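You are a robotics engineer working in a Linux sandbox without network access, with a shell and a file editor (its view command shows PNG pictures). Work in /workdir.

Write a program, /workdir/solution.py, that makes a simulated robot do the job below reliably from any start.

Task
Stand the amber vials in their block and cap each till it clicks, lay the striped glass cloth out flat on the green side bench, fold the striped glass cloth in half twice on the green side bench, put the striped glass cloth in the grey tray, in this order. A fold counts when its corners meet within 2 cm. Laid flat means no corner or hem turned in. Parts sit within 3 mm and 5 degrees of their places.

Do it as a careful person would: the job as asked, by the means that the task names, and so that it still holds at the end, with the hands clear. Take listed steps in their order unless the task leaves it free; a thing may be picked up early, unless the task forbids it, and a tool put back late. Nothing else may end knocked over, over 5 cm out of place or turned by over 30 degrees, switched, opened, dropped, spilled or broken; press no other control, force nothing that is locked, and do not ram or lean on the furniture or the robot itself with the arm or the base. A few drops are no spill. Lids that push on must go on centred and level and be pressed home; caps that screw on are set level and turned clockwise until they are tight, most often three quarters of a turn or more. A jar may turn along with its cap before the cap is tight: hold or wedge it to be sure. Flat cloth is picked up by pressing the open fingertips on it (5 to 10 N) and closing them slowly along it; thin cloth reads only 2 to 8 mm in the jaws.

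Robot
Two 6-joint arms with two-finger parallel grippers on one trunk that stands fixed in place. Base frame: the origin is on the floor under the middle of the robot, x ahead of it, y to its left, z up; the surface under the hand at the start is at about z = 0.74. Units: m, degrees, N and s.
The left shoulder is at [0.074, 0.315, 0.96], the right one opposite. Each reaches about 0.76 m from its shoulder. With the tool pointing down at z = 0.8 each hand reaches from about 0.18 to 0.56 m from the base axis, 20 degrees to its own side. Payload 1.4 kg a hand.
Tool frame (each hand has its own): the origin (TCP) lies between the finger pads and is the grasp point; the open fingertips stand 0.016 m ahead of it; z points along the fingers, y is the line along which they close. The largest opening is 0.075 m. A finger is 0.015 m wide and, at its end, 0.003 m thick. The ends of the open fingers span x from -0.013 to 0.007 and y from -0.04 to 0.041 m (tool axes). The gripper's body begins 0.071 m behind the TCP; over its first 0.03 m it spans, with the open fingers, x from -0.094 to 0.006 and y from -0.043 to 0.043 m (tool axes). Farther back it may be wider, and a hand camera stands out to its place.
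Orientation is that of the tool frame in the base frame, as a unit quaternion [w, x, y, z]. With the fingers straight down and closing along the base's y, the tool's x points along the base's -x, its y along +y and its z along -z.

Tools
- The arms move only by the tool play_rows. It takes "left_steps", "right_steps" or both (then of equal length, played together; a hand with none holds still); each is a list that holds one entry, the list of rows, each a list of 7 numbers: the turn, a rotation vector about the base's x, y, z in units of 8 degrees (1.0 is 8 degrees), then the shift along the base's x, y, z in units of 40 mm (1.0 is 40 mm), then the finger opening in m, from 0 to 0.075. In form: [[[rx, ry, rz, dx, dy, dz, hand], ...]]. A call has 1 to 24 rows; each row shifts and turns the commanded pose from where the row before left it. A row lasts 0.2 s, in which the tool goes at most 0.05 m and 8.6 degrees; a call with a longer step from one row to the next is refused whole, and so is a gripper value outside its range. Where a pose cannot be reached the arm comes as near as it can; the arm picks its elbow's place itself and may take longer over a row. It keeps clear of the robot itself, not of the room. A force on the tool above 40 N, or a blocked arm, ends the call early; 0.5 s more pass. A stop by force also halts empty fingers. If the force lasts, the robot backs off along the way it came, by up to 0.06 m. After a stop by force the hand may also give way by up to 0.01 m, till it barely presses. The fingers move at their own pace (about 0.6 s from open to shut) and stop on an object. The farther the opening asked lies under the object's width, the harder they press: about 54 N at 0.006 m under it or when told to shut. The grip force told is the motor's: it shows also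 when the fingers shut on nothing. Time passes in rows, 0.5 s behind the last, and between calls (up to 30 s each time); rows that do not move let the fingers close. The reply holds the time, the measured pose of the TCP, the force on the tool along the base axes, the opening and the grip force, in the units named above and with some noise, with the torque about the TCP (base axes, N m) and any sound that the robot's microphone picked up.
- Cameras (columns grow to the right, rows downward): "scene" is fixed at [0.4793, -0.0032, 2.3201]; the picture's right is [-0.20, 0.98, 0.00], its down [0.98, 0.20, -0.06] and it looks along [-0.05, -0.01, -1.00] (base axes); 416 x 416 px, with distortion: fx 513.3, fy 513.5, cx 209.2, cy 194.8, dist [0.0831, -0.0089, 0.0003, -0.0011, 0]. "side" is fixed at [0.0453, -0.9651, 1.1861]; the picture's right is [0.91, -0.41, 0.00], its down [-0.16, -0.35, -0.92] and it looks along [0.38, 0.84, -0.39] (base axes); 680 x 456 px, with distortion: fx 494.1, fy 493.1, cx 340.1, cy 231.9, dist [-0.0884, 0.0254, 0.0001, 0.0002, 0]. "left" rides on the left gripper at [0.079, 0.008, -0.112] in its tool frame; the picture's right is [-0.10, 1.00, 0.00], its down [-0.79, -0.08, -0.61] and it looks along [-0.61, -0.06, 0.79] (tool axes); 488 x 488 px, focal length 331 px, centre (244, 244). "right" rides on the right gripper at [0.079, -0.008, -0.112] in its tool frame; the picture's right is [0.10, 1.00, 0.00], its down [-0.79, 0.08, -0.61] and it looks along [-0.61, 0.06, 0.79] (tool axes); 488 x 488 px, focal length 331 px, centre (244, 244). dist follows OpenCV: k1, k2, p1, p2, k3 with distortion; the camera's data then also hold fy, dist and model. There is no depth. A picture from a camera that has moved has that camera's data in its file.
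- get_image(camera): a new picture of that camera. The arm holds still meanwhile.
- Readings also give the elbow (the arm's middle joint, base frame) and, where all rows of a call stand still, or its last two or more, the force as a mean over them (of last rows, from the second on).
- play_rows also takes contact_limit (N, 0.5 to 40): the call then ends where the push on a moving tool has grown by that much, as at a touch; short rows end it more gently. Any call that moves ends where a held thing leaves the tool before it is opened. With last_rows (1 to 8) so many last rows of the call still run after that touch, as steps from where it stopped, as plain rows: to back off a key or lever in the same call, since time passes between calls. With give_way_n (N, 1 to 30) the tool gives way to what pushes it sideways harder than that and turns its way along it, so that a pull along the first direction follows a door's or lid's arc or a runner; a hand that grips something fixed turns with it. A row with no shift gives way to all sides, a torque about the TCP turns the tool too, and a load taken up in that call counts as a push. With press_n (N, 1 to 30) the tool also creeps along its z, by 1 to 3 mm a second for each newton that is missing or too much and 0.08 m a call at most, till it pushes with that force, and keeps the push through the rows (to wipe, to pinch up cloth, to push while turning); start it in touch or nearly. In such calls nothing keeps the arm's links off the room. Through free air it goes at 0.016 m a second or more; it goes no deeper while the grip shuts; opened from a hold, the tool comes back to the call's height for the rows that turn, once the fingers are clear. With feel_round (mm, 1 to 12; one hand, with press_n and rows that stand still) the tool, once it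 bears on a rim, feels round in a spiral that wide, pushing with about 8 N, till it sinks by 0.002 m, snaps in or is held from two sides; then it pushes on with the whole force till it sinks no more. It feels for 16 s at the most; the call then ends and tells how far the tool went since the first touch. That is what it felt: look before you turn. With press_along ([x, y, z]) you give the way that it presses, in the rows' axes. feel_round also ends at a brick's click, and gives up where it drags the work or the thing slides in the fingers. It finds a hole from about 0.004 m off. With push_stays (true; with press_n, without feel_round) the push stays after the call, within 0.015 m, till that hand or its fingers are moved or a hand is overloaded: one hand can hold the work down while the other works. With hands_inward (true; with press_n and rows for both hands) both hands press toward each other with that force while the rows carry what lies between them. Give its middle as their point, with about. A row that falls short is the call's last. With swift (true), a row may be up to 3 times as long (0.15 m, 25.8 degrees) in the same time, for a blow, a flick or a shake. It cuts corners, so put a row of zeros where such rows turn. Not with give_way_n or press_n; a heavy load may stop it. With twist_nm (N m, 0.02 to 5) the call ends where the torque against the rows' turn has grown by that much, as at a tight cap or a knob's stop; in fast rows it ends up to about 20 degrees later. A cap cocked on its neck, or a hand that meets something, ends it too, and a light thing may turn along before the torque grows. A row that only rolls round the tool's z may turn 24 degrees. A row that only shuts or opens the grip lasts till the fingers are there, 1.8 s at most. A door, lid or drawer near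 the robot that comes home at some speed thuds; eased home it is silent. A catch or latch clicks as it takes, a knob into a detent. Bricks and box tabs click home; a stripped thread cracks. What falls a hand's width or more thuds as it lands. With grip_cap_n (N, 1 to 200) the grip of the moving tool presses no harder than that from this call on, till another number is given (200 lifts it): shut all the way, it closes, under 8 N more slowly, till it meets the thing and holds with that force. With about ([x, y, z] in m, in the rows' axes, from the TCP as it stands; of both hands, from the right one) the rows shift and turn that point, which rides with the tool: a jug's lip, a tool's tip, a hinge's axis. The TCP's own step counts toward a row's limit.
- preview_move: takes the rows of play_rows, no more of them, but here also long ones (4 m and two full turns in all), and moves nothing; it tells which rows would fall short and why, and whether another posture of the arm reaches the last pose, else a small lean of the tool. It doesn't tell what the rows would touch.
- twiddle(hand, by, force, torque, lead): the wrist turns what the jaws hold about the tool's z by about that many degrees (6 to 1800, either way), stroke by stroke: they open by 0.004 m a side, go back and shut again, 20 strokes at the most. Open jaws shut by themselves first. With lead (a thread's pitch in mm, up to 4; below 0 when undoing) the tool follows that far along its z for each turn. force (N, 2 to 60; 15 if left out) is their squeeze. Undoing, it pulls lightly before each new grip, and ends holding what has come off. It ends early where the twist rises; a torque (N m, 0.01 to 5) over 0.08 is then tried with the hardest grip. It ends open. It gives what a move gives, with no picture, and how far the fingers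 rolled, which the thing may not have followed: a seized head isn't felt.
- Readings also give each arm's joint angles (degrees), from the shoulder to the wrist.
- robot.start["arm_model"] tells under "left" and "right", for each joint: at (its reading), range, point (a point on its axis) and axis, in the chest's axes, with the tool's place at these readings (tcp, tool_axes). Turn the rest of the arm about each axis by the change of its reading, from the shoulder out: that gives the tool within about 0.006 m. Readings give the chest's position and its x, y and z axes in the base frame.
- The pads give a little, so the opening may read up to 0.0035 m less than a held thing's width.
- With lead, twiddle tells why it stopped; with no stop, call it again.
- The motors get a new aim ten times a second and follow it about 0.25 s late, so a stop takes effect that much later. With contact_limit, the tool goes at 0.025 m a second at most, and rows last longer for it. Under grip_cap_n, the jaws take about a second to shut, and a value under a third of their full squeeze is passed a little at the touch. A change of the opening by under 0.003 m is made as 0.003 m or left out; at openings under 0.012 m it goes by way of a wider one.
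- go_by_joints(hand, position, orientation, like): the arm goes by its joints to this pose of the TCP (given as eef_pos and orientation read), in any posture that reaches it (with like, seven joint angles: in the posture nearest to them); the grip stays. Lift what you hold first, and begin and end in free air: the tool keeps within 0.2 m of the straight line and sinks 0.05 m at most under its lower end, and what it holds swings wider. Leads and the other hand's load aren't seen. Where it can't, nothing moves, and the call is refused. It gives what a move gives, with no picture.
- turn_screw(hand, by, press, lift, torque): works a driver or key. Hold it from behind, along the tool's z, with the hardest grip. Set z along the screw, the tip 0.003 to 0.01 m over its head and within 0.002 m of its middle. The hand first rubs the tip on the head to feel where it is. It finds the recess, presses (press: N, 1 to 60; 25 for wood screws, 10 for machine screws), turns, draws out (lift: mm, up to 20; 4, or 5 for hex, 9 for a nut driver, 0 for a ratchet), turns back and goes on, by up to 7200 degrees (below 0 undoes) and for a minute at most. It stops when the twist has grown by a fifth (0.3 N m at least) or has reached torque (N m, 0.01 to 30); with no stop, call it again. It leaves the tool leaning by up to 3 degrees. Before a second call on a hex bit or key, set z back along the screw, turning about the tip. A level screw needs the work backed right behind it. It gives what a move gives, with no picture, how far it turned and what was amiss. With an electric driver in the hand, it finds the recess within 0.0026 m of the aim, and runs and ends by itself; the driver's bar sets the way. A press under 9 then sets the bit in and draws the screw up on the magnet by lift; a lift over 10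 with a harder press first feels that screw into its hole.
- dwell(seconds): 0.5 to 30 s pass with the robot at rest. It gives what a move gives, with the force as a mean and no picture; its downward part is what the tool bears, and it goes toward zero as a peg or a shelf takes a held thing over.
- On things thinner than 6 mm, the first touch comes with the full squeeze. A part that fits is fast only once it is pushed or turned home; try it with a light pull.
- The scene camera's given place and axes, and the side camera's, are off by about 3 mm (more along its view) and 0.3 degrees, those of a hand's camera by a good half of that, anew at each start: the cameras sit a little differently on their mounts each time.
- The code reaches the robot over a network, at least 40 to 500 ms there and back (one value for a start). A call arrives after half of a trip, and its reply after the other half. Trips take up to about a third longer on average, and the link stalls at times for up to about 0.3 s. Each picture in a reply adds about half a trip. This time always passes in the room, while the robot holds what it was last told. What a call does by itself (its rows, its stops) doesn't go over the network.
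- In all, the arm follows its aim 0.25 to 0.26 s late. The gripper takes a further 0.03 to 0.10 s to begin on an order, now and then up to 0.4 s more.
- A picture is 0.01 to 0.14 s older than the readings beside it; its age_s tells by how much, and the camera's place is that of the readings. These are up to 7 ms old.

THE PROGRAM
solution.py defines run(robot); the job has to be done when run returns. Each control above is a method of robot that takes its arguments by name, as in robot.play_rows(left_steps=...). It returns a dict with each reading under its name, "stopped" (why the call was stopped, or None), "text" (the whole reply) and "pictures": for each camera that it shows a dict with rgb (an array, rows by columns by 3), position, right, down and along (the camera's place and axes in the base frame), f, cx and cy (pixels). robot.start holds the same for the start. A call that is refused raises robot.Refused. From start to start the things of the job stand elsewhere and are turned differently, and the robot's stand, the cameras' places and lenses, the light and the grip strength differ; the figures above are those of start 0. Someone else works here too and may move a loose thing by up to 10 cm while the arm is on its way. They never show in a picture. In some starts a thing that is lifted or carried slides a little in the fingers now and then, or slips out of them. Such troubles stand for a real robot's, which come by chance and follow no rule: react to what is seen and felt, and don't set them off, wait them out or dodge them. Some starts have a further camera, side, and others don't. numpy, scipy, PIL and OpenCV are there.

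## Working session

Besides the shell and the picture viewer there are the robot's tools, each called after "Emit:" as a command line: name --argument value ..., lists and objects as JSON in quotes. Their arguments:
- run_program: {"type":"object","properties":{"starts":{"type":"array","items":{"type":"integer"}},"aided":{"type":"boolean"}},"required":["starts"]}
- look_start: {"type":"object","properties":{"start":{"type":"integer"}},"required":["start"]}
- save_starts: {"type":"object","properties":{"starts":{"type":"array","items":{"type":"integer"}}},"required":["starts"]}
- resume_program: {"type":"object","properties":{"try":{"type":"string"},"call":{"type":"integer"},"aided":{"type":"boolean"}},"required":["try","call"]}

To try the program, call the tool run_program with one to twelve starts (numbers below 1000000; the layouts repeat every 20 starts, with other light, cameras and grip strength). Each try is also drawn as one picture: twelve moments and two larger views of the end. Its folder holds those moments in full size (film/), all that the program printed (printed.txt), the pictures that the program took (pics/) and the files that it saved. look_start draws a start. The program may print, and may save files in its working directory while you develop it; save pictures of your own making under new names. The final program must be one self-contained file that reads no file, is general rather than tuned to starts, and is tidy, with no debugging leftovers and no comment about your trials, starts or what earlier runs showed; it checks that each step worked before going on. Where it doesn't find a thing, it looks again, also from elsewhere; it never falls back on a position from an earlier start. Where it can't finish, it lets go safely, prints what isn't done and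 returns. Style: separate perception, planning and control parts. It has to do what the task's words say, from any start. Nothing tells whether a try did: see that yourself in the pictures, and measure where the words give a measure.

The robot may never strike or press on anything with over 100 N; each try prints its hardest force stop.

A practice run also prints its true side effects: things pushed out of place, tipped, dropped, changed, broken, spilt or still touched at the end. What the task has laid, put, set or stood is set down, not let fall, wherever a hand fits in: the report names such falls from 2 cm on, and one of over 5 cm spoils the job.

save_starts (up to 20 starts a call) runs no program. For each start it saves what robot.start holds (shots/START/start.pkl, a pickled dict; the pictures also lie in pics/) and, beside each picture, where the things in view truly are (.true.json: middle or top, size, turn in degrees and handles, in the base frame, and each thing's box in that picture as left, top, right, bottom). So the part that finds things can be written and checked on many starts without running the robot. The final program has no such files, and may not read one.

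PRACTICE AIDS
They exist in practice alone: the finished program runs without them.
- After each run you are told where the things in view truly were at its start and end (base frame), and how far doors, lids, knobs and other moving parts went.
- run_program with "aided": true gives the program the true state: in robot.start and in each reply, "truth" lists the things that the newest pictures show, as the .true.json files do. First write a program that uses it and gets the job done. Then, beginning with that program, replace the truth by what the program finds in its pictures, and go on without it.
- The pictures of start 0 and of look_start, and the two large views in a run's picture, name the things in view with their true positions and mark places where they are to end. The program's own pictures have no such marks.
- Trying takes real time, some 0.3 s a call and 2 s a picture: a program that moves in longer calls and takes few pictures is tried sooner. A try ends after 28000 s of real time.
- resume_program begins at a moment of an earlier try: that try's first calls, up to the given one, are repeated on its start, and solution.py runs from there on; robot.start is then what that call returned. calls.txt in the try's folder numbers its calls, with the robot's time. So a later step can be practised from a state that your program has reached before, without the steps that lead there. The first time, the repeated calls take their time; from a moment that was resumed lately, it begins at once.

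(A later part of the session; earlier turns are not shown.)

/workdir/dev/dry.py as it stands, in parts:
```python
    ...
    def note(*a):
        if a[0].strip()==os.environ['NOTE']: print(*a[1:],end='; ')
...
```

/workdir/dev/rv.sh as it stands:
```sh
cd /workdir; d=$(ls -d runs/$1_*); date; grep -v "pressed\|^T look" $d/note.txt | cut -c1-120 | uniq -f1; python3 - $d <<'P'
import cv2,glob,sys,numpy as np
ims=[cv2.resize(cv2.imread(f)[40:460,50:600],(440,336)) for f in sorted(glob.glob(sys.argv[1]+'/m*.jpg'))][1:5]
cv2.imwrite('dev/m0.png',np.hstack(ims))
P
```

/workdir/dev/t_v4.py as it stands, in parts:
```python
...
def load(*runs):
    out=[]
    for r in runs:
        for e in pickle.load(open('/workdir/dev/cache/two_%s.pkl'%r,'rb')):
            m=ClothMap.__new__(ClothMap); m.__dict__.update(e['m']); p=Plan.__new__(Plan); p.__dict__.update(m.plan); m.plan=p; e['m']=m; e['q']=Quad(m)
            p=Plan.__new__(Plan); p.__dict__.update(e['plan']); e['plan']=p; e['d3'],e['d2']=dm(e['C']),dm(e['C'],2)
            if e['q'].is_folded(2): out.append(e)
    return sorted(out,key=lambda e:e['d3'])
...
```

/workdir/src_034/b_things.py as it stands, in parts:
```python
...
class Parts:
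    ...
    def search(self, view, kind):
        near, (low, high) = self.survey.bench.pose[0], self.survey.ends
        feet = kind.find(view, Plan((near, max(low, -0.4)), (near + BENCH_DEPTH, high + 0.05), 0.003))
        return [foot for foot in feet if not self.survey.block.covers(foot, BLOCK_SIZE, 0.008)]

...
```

Emit:
resume_program --try "031_start496" --call 168 --aided true

```text
start 496: the program ran to its end; ended at 394 s after 76 calls; force stops 0; side effects: none; picture: runs/037_start496/film.png
truly, at the start (base frame, m): amber vial middle [0.381, 0.581, 0.766], turned 13.0 degrees; amber vial middle [0.554, 0.512, 0.766], turned 167.0 degrees; amber vial middle [0.365, 0.385, 0.766], turned 48.0 degrees; amber vial middle [0.319, 0.278, 0.766], turned 15.0 degrees; white snap cap middle [0.306, 0.455, 0.746], turned 66.0 degrees; white snap cap middle [0.335, 0.53, 0.746], turned -110.0 degrees; white snap cap middle [0.601, 0.393, 0.746], turned 14.0 degrees; white snap cap middle [0.386, 0.285, 0.746], turned 176.0 degrees; striped glass cloth middle [0.521, 0.083, 0.763], its own corners [[0.627, 0.048, 0.741], [0.546, -0.036, 0.741], [0.489, 0.108, 0.79], [0.51, 0.217, 0.743]], 24% lying open; grey tray top [0.527, -0.203, 0.744], turned -96.0 degrees; long vial block middle [0.442, 0.48, 0.751], turned -90.0 degrees; grey tray middle [0.527, -0.203, 0.755], turned -96.0 degrees
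truly, at the end (base frame, m): amber vial middle [0.381, 0.581, 0.766], turned 13.0 degrees; amber vial middle [0.554, 0.512, 0.766], turned 167.0 degrees; amber vial middle [0.365, 0.385, 0.766], turned 48.0 degrees; white snap cap middle [0.306, 0.455, 0.746], turned 66.0 degrees; white snap cap middle [0.335, 0.53, 0.746], turned -110.0 degrees; white snap cap middle [0.601, 0.393, 0.746], turned 14.0 degrees; white snap cap middle [0.386, 0.285, 0.746], turned 177.0 degrees; striped glass cloth middle [0.412, 0.008, 0.744], its own corners [[0.32, -0.216, 0.754], [0.556, -0.229, 0.753], [0.579, 0.237, 0.741], [0.321, 0.243, 0.762]], 85% lying open; green side bench top [0.542, 0.11, 0.74], turned -90.0 degrees; grey tray top [0.447, -0.447, 0.744], turned -90.0 degrees; long vial block middle [0.442, 0.48, 0.751], turned -90.0 degrees; grey tray middle [0.447, -0.447, 0.755], turned -90.0 degrees
```

```bash
cd /workdir; bash dev/rv.sh 037
```

```text
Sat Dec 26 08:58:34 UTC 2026
START 496 283.7
Q 0.95 [408. 324. 470. 318.] [0.86 0.   0.89 0.93]
V -1.0 [np.float64(0.93), np.float64(0.89)]
  lifted ('l', 0.0021) ('r', 0.0022)
  taut 0.458 0.431
  lay -1.0 top 0.310 run 0.450
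    18 [[429, -199, 824], [432, 218, 1106]] 74
    19 [[429, -201, 823], [432, 231, 1109]] 59
    20 [[424, -188, 822], [432, 242, 1108]] 61
    21 [[434, -195, 819], [431, 248, 1108]] 49
    22 [[429, -197, 818], [430, 252, 1110]] 42
    23 [[780, -195, 761], [749, 249, 1074]] 33
    24 [[756, -189, 758], [749, 249, 1074]] 37
    25 [[556, -226, 762], [320, 250, 755]] 46
    26 [[556, -225, 764], [319, 251, 755]] 46
    27 [[555, -224, 765], [321, 250, 751]] 49
    28 [[555, -225, 764], [321, 250, 750]] 48
    29 [[556, -226, 759], [327, 257, 745]] 43
    30 [[557, -226, 755], [321, 250, 760]] 46
Q 0.83 [445. 277. 470. 266.] [-0.35 -0.19  0.95  0.9 ]
EAR 0 [321. 253. 740.] h 29
  skim 4.5 3.6 [0. 0. 0.] [40.  8.]
    41 [[557, -226, 755], [319, 249, 762]] 46
    43 [[557, -226, 755], [320, 249, 762]] 47
    46 [[557, -226, 755], [319, 248, 763]] 47
    48 [[557, -226, 755], [319, 247, 763]] 48
    49 [[557, -226, 755], [321, 245, 763]] 51
    50 [[557, -226, 755], [320, 246, 763]] 49
Q 0.84 [430. 277. 470. 278.] [-0.25 -0.32  0.96  0.9 ]
EAR 1 [ 307. -209.  740.] h 32
  skim 3.1 5.0 [ 1. -0. -0.] [-46.   8.]
    61 [[557, -226, 755], [320, 246, 763]] 49
    63 [[554, -224, 762], [320, 246, 763]] 52
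    64 [[556, -228, 753], [320, 243, 763]] 51
    66 [[556, -228, 753], [320, 243, 762]] 51
    67 [[556, -229, 753], [321, 243, 762]] 50
Q 0.85 [436. 280. 468. 282.] [0.   0.25 0.95 0.96]
real time 159.90983128547668
```

View /workdir/dev/m0.png

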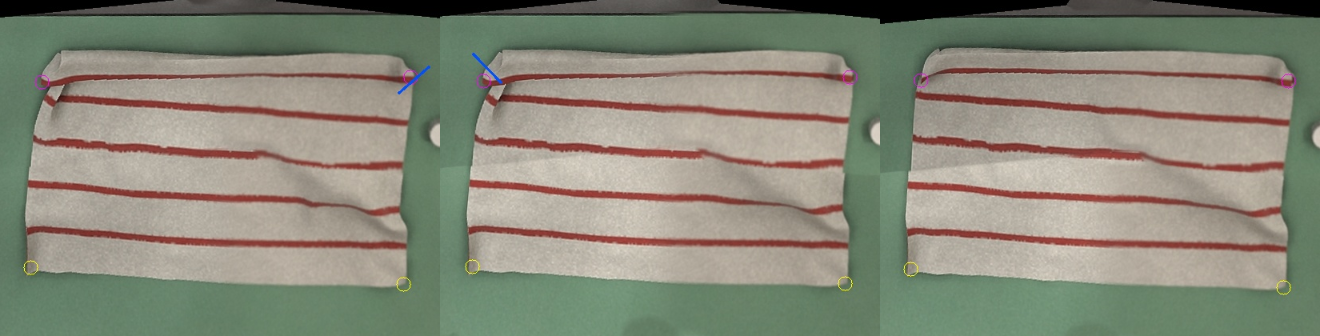

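```bash
cd /workdir; cat > dev/t_n9.py <<'E'
import sys,glob,re,json,pickle,numpy as np
from scipy.spatial.transform import Rotation as Ro
rows=[]
for run in sys.argv[1:]:
  for d in sorted(glob.glob('/workdir/runs/%s_start*'%run)):
    L=pickle.load(open(d+'/log.pkl','rb')); st=None; k=0; out=[]
    for l in open(d+'/note.txt',errors='ignore'):
        if l.startswith('T look') and '[[' in l: C=np.array(json.loads(re.search(r'\[\[.*\]\]',l).group(0)),float); n=int(l.split()[3])
        if l.startswith(('FOLD','STOW','BRUSH','V ','TRIAL','IRON')):
            st=l.split(); k=k+1 if l.startswith(('FOLD 2','TRIAL')) else 0
        if k and l.startswith('  lifted'):
            o=1e3*float(re.findall(r'0\.\d+',l)[-1]); w=[x for x in st if x.startswith('0.0')]; w=w[0] if w else ('0.048' if run=='034' else '0.06')
            R=C[np.argsort(C[:,1])[:2]]; R=R[np.argsort(R[:,2])]
            m=next(i for i in range(n,n+25) if L[i][0]=='play_rows' and 'left_steps' in L[i][1] and L[i][1]['left_steps'][0][-1][6]==0)
            roll=lambda r:np.degrees(np.arcsin(Ro.from_quat(np.roll(r['left_orientation'],-1)).as_matrix()[2,1]))
            out.append('%s/%d:%.1f(oh%d r%.1f,%.1f f%d)'%(w[3:],k,o,R[0,1]-R[1,1],roll(L[m-1][2])-roll(L[m-3][2]),roll(L[m][2])-roll(L[m-3][2]),L[m-1][2]['left_force'][2])); rows.append((float(w),k,o))
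    print(run,d[-3:],' '.join(out))
A=np.array(rows)
for w in sorted(set(A[:,0])):
    for f in (1,0): S=A[(A[:,0]==w)&((A[:,1]==1)==f)]; print(w,'first' if f else 'later',len(S),np.histogram(S[:,2],[-1,3.25,6.8,99])[0])
E
python3 dev/t_n9.py 032 033 034
```

```text
032 520 6/1:2.4(oh26 r-0.3,-1.7 f17)
032 521 6/1:2.4(oh2 r0.6,-1.9 f16)
032 522 6/1:3.0(oh1 r0.6,-1.7 f17)
032 523 6/1:5.8(oh1 r-0.0,-2.9 f17)
032 524 6/1:3.2(oh6 r-0.5,-2.4 f15)
032 525 6/1:3.8(oh2 r-0.2,-1.2 f15)
032 526 6/1:3.2(oh4 r-0.3,-1.8 f16)
032 527 6/1:2.4(oh4 r0.7,-1.9 f14)
032 528 6/1:3.1(oh-1 r-0.2,-2.0 f16)
032 529 6/1:3.3(oh5 r-0.1,-1.1 f16)
032 530 6/1:2.6(oh6 r1.0,-0.8 f15)
032 531 6/1:2.6(oh3 r0.5,-1.4 f17)
033 532 48/1:5.4(oh-1 r0.2,-2.2 f16) 72/2:5.9(oh3 r-0.5,-3.4 f15) 6/3:8.4(oh6 r-0.0,-3.2 f15) 72/4:4.9(oh29 r-0.1,-3.2 f15)
033 533 72/1:3.4(oh4 r-0.4,-2.6 f15) 48/2:3.8(oh33 r-0.9,-2.8 f15) 6/3:3.4(oh-31 r-1.0,-3.9 f15)
033 534 6/1:3.8(oh1 r0.3,-4.1 f19) 72/2:3.8(oh-1 r-0.3,-3.5 f15) 48/3:6.1(oh-3 r-0.4,-3.8 f17) 48/1:3.8(oh-17 r-0.4,-2.7 f16)
033 535 72/1:4.9(oh-1 r0.5,-1.8 f13) 6/2:5.2(oh-3 r-0.4,-2.3 f17) 48/3:4.1(oh-1 r0.1,-1.9 f13) 6/4:4.9(oh-1 r0.4,-2.8 f15)
033 536 48/1:3.4(oh-4 r-0.3,-2.4 f17) 72/2:4.6(oh1 r-1.1,-3.2 f15) 6/3:4.7(oh-8 r-0.5,-3.1 f16) 72/4:5.9(oh-5 r-0.3,-2.9 f16)
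033 537 48/1:2.2(oh19 r-0.3,-1.5 f14) 6/2:4.0(oh23 r-0.5,-2.2 f15) 72/3:4.3(oh-14 r-0.7,-2.5 f12) 6/1:3.7(oh-11 r-0.1,-3.5 f15)
033 538 48/1:3.6(oh1 r0.1,-1.7 f14) 72/2:2.8(oh1 r-0.0,-2.1 f15) 6/3:3.5(oh39 r-1.9,-3.8 f14) 48/4:4.3(oh34 r0.3,-1.8 f14) 6/1:2.7(oh13 r1.1,-1.8 f14)
033 539 72/1:3.2(oh-1 r0.4,-2.9 f15) 48/2:3.6(oh-2 r0.1,-3.0 f16) 6/3:4.4(oh19 r-1.0,-2.5 f15) 6/1:6.0(oh-4 r0.2,-2.7 f15)
033 540 6/1:3.6(oh-1 r-0.2,-2.6 f15) 72/2:3.6(oh2 r-0.5,-2.5 f16)
033 541 48/1:6.2(oh5 r0.4,-1.8 f18) 6/2:3.5(oh-2 r0.4,-3.0 f16) 72/3:3.1(oh7 r0.4,-3.5 f16) 48/4:2.9(oh11 r-0.3,-2.5 f17)
033 542 72/1:3.7(oh-1 r-0.9,-3.4 f17) 6/2:3.4(oh-1 r-0.3,-4.1 f14) 48/1:2.2(oh-21 r-0.7,-3.3 f17)
033 543 6/1:6.5(oh-1 r0.3,-2.7 f17) 48/2:4.2(oh-2 r-0.4,-2.5 f16) 72/3:3.0(oh-3 r-0.6,-3.2 f17) 6/4:3.4(oh-26 r0.5,-2.4 f15)
034 544 48/1:3.9(oh5 r-0.5,-2.8 f16) 48/1:3.8(oh3 r-0.7,-2.6 f16)
034 545 48/1:6.5(oh0 r-0.1,-2.4 f17)
034 546 48/1:2.3(oh6 r-0.2,-2.7 f13) 48/1:2.3(oh1 r0.5,-1.5 f16) 48/1:2.6(oh4 r0.1,-2.0 f16)
034 547 48/1:2.5(oh2 r-0.4,-2.1 f14) 48/2:3.9(oh2 r-0.3,-2.6 f15) 48/1:2.8(oh2 r0.1,-1.7 f15) 48/3:3.5(oh-1 r-0.0,-2.1 f16)
034 548 48/1:8.4(oh4 r0.1,-2.4 f17)
034 549 48/1:3.3(oh18 r0.6,-1.3 f14)
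034 550 48/1:3.9(oh-3 r-0.0,-2.4 f16) 48/1:3.1(oh-2 r-0.6,-2.6 f15)
034 551 48/1:2.2(oh4 r0.2,-2.1 f16)
034 552 48/1:4.5(oh-31 r-0.7,-2.9 f17)
034 553 48/1:3.8(oh29 r-0.3,-1.9 f15)
034 554 48/1:4.9(oh0 r-0.8,-4.4 f16) 48/1:6.3(oh-3 r0.4,-2.4 f16)
034 555 48/1:7.0(oh1 r0.1,-2.1 f16) 48/1:4.3(oh4 r0.3,-1.9 f14)
0.048 first 26 [ 9 15  2]
0.048 later 9 [1 8 0]
0.06 first 18 [10  8  0]
0.06 later 11 [ 0 10  1]
0.072 first 4 [1 3 0]
0.072 later 10 [3 7 0]
```

```bash
cd /workdir; ls; ls src dev; wc -l src/*; cat dev/mk.sh; cat dev/x_log.py
```

```text
__pycache__
dev
pics
runs
shots
solution.py
src
src_018
src_020
src_022
src_023
src_026
src_028
src_029
src_030
src_031
src_032
src_033
src_034
start0
dev:
alt.py
cache
cal.pkl
cal.py
cal4.py
cal4.txt
cal_true.pkl
crop.py
cs.py
dry.py
e1.py
e10.py
e11.py
e12.py
e13.py
e14.py
e15.py
e16.py
e17.py
e18.py
e2.py
e27.py
e28.py
e29.py
e3.py
e30.py
e31.py
e32.py
e33.py
e34.py
e35.py
e4.py
e5.py
e6.py
e7.py
e8.py
e9.py
ed.py
f2c.py
f2s.py
f2t.py
grid.py
heaps_027.pkl
heaps_028.pkl
hs.py
k0.py
keep.py
ld.py
lib.py
looks.py
looks_018.pkl
m0.png
m1.png
m2.png
m3.png
m4.png
maps.py
maps_020.pkl
mk.sh
mo.py
mont.py
ms.py
o1.txt
o2.txt
old_ctrl.py
p27.py
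pic.py
pick.py
pnp.pkl
r1.txt
rp.py
rv.sh
sheet.py
sides.py
sm.py
spheres.pkl
t_air.py
t_b.py
t_b1.py
t_b2.py
t_body.py
t_body2.py
t_c.py
t_clear.py
t_col.py
t_cor.py
t_cor2.py
t_cross.py
t_cross2.py
t_cross3.py
t_d.py
t_diag.py
t_e.py
t_e10.py
t_e9.py
t_ear.py
t_edge.py
t_f.py
t_f1.py
t_f2.py
t_f3.py
t_f4.py
t_f5.py
t_f6.py
t_fit.py
t_flat.py
t_fold.py
t_g.py
t_g2.py
t_h.py
t_hang.py
t_heap.py
t_hist.py
t_hung.py
t_iron.py
t_j.py
t_k.py
t_k2.py
t_lag.py
t_lay.py
t_lay2.py
t_look.py
t_m.py
t_map.py
t_mid.py
t_n9.py
t_o.py
t_p.py
t_pair.py
t_pair2.py
t_pin.py
t_pinch.py
t_pnp.py
t_pol.py
t_pol2.py
t_probe.py
t_probe2.py
t_probe3.py
t_probe4.py
t_probe5.py
t_q1.py
t_q2.py
t_r2.py
t_roll.py
t_room.py
t_room2.py
t_s.py
t_scene.py
t_scoop.py
t_seam.py
t_seam2.py
t_seam3.py
t_seam4.py
t_ser.py
t_set.py
t_slip.py
t_stiff.py
t_str.py
t_tail.py
t_tip.py
t_trail.py
t_trunk.py
t_v.py
t_v2.py
t_v3.py
t_v4.py
t_w.py
t_x.py
t_z.py
t_z2.py
tickets
tr.py
v.png
x_cloth.py
x_core.py
x_log.py
z3.py
zoom.py

src:
a_geom.py
b_cam.py
b_survey.py
b_things.py
b_ucloth.py
c_plan.py
c_uplan.py
d_ctrl.py
d_ucloth.py
e_job.py
e_ucloth.py
   214 src/a_geom.py
   165 src/b_cam.py
   220 src/b_survey.py
   146 src/b_things.py
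   257 src/b_ucloth.py
   152 src/c_plan.py
   326 src/c_uplan.py
   169 src/d_ctrl.py
   185 src/d_ucloth.py
   373 src/e_job.py
   470 src/e_ucloth.py
  2677 total
#!/bin/bash
# mk.sh exp [rundir]: builds solution.py for an experiment
cd /workdir
cat src/a_geom.py src/b_cam.py src/b_survey.py src/b_things.py $(ls src/b_u*.py src/[c-e]_*.py 2>/dev/null) dev/x_log.py > solution.py
if [ -n "$2" ]; then python3 - "$2" >> solution.py <<'PY'
import pickle,sys
s=pickle.load(open(sys.argv[1]+'/log.pkl','rb'))[0][2]
print('START0=',repr(pickle.dumps(s)))
PY
fi
cat dev/$1.py >> solution.py
python3 -m py_compile solution.py


import pickle, time, json
np.set_printoptions(precision=4, suppress=True, linewidth=160)
_LOG=open('note.txt','w')
def note(*a):
    print(*a,file=_LOG); _LOG.flush()
class Log:
    def __init__(s,robot):
        s.r=robot; s.Refused=robot.Refused; s.start=robot.start; s.log=[('start',{},s.slim(robot.start))]; s.n=0; s.truth=robot.start.get('truth'); s.t0=time.time()
    def slim(s,r):
        r=dict(r); r['pictures']={c:{k:v for k,v in p.items() if k!='rgb'} for c,p in r.get('pictures',{}).items()}; return r
    def __getattr__(s,n):
        def f(**k):
            t=time.time()
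            r=getattr(s.r,n)(**k); r['real']=time.time()-t; s.log.append((n,k,s.slim(r))); s.n+=1
            if r.get('truth'): s.truth=r['truth']
            ex={a:b for a,b in r.items() if not (a.startswith(('left_','right_','chest','stopped in')) or 'allow a turn' in a or a in('text','t','truth','pictures','real','taken')) and b is not None}
            if ex: note('   #%d t=%s %s'%(s.n,r.get('t'),n),ex)
            return r
        return f
    def save(s):
        pickle.dump(s.log,open('log.pkl','wb')); note('real time',time.time()-s.t0)
    def thing(s,name): return [t for t in s.truth if name in t['name']]
_DBG=[]; _R=[]
def dbg(view,things,name,mark=None):
    im=view.rgb[:,:,::-1].copy(); im[view.clear==0]=im[view.clear==0]*0.7+(40,0,0); k=2
    im=cv2.resize(im,None,fx=k,fy=k,interpolation=cv2.INTER_CUBIC); px=[]
    for K,f,a in things: px+=list(view.project(f+K.outline(view.position-f-0.5*K.height*a,a)[0]))
    if mark is not None: px+=list(view.project(mark.outline(view)[1]))
    for q in px: cv2.circle(im,tuple(int(round(v)) for v in np.clip((q+0.5)*k-0.5,-99,1999)),1,(0,255,255),-1)
    cv2.imwrite('d%03d_%s.png'%(_R[0].n,name),im[60:620,200:760])
def truth_near(p):
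    t=[t for t in (_R[0].truth or []) if 'centre' in t]
    if not t: return ''
    t=sorted(t,key=lambda t:norm(np.array(t['centre'])-p))[:2]
    return [(a['name'][:7],np.round((np.array(a['centre'])-p)*1e3).astype(int).tolist()[:2],a.get('foot_top_z'),a.get('tilt')) for a in t if norm((np.array(a['centre'])-p)[:2])<0.02]
def run(robot):
    R=Log(robot); _R.append(R)
    try: go(R)
    except Exception:
        import traceback; note(traceback.format_exc()); print(traceback.format_exc()[-300:])
    finally: R.save()
def cloth_truth():
    c=_R[0].thing('cloth') if _R[0].truth else []
    return (np.array(c[0]['own_corners']),c[0]) if c else (None,None)
def tell(tag):
    C,c=cloth_truth()
    if C is None: return note('T',tag,'#',_R[0].n)
    d=lambda i,j:int(norm(C[i]-C[j])*1e3)
    note('T',tag,'#',_R[0].n,'t',_R[0].log[-1][2].get('t'),str(np.round(C*1e3).astype(int).tolist()).replace(' ',''),c['lies_open'],'top',c['top_z'],'d01,32,03,12,02,13',d(0,1),d(3,2),d(0,3),d(1,2),d(0,2),d(1,3))
def truth(tag,cam='side'):
    R=_R[0]
    if not R.truth: return
    if cam is None: R.get_image(camera='scene'); return tell(tag)
    for k in {cam,'side'}:
        if k in R.start['pictures']: cv2.imwrite('s%03d_%s_%s.png'%(R.n,tag.split()[0],k),R.get_image(camera=k)['pictures'][k]['rgb'][:,:,::-1])
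    if 'side' not in R.start['pictures']: R.get_image(camera='scene')
    tell(tag)
_LAST={}
def mosaic(views,plan,z=.742):
    ws=[];ims=[]
    for v in views:
        px=plan.pixels(v,z).astype(np.float32); ins=cv2.remap(cv2.distanceTransform(np.pad(v.clear,1).astype(np.uint8),cv2.DIST_L2,3)[1:-1,1:-1],px,None,cv2.INTER_LINEAR)
        h=v.position[2]-z; sp=np.sum((plan.xy-v.position[:2])**2,-1); ws.append((np.clip(ins/15-.07,0,1)**2*h**6/(h*h+sp)**5)**4+1e-20); ims.append(cv2.remap(v.rgb[:,:,::-1].copy(),px,None,cv2.INTER_CUBIC))
    ws=np.array(ws); return ((ws[...,None]*np.array(ims)).sum(0)/ws.sum(0)[...,None]).astype(np.uint8)
def show(m,tag,views):
    c=(m.outline.max(0)+m.outline.min(0))/2 if len(m.outline) else vec(.45,0,0); plan=Plan(c[:2]-(.25,.325),c[:2]+(.25,.325),.001); im=mosaic(views,plan)[:500,:650].copy()
    f=lambda p:tuple(np.clip(plan.index(p)[::-1],-99,1999).astype(int).tolist()); C,c=cloth_truth()
    for k,p in enumerate([] if C is None else C): cv2.circle(im,f(p),9,(0,255,255) if k in(1,2) else (255,0,255),1)
    cv2.putText(im,'%d:%d %.2f'%(START,_R[0].n,m.area),(4,24),0,.8,(0,255,255),2)
    _LAST.update(im=im,f=f,name='m%04d.jpg'%_R[0].n); cv2.imwrite(_LAST['name'],im); tell(tag)
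    S=m.survey; _LOOKS.append(dict(n=_R[0].n,ns=[v.n for v in views],C=C,tray=S.tray.pose.copy(),block=S.block.pose.copy(),open=c and c['lies_open'])); pickle.dump(_LOOKS,open('looks.pkl','wb'))
_LOOKS=[]
_picture=Arms.picture
def _numbered(s,*a,**k):
    v=_picture(s,*a,**k); v.n=_R[0].n; return v
Arms.picture=_numbered
def mark_places(places):
    for h,p in places.items(): cv2.line(_LAST['im'],*[_LAST['f'](p[:3]+k*.025*direction(p[3]+90)) for k in (1,-1)],(255,80,0),2)
    cv2.imwrite(_LAST['name'],_LAST['im'])
def tell_quad(q,edges=()):
    note('Q %.2f'%q.seen.area,np.round(q.sides*1e3),np.round(q.matches,2),'%.0f %.0f'%(q.bulge*1e3,q.dent*1e3),'flat' if q.is_flat() else '')
def vary(*a): pass
import os
START=int(os.getcwd().split('start')[-1].split('_')[0]) if 'start' in os.getcwd() else 0
def closed(*a): pass

def closeup(C,hand,point,tag):
    pose=gaze(C.models[hand],point,.25,-C.models[hand].radial(point),0,120)
    if pose is None: return
    C.tips.go({hand:pose}); v=C.arms.picture(hand); plan=Plan(point[:2]-.11,point[:2]+.11,.0005); im=mosaic([v],plan)[:436,:436].copy(); T,c=cloth_truth()
    for k,p in enumerate([] if T is None else T): cv2.circle(im,tuple(np.clip(plan.index(p)[::-1],-99,1999).astype(int).tolist()),14,(0,255,255) if k in(1,2) else (255,0,255),1)
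    cv2.drawMarker(im,(220,220),(255,80,0),0,10); cv2.putText(im,'%d:%d %s'%(START,_R[0].n,tag),(4,24),0,.8,(0,255,255),2); cv2.imwrite('c%04d.jpg'%_R[0].n,im); tell('close-'+tag)

def hanging(view,survey,spot):
    im=view.rgb[:,:,::-1].copy(); T,c=cloth_truth(); s=sight_of_tip(view,survey,spot); P=lambda p:tuple(np.clip(view.project(p),-99,999).astype(int).tolist())
    for k,p in enumerate([] if T is None else T): cv2.circle(im,P(p),7,(0,255,255) if k in(1,2) else (255,0,255),1)
    if s is not None: cv2.drawMarker(im,P(s),(255,80,0),0,14)
    cv2.imwrite('h%04d.jpg'%_R[0].n,im); tell('hanging')
```

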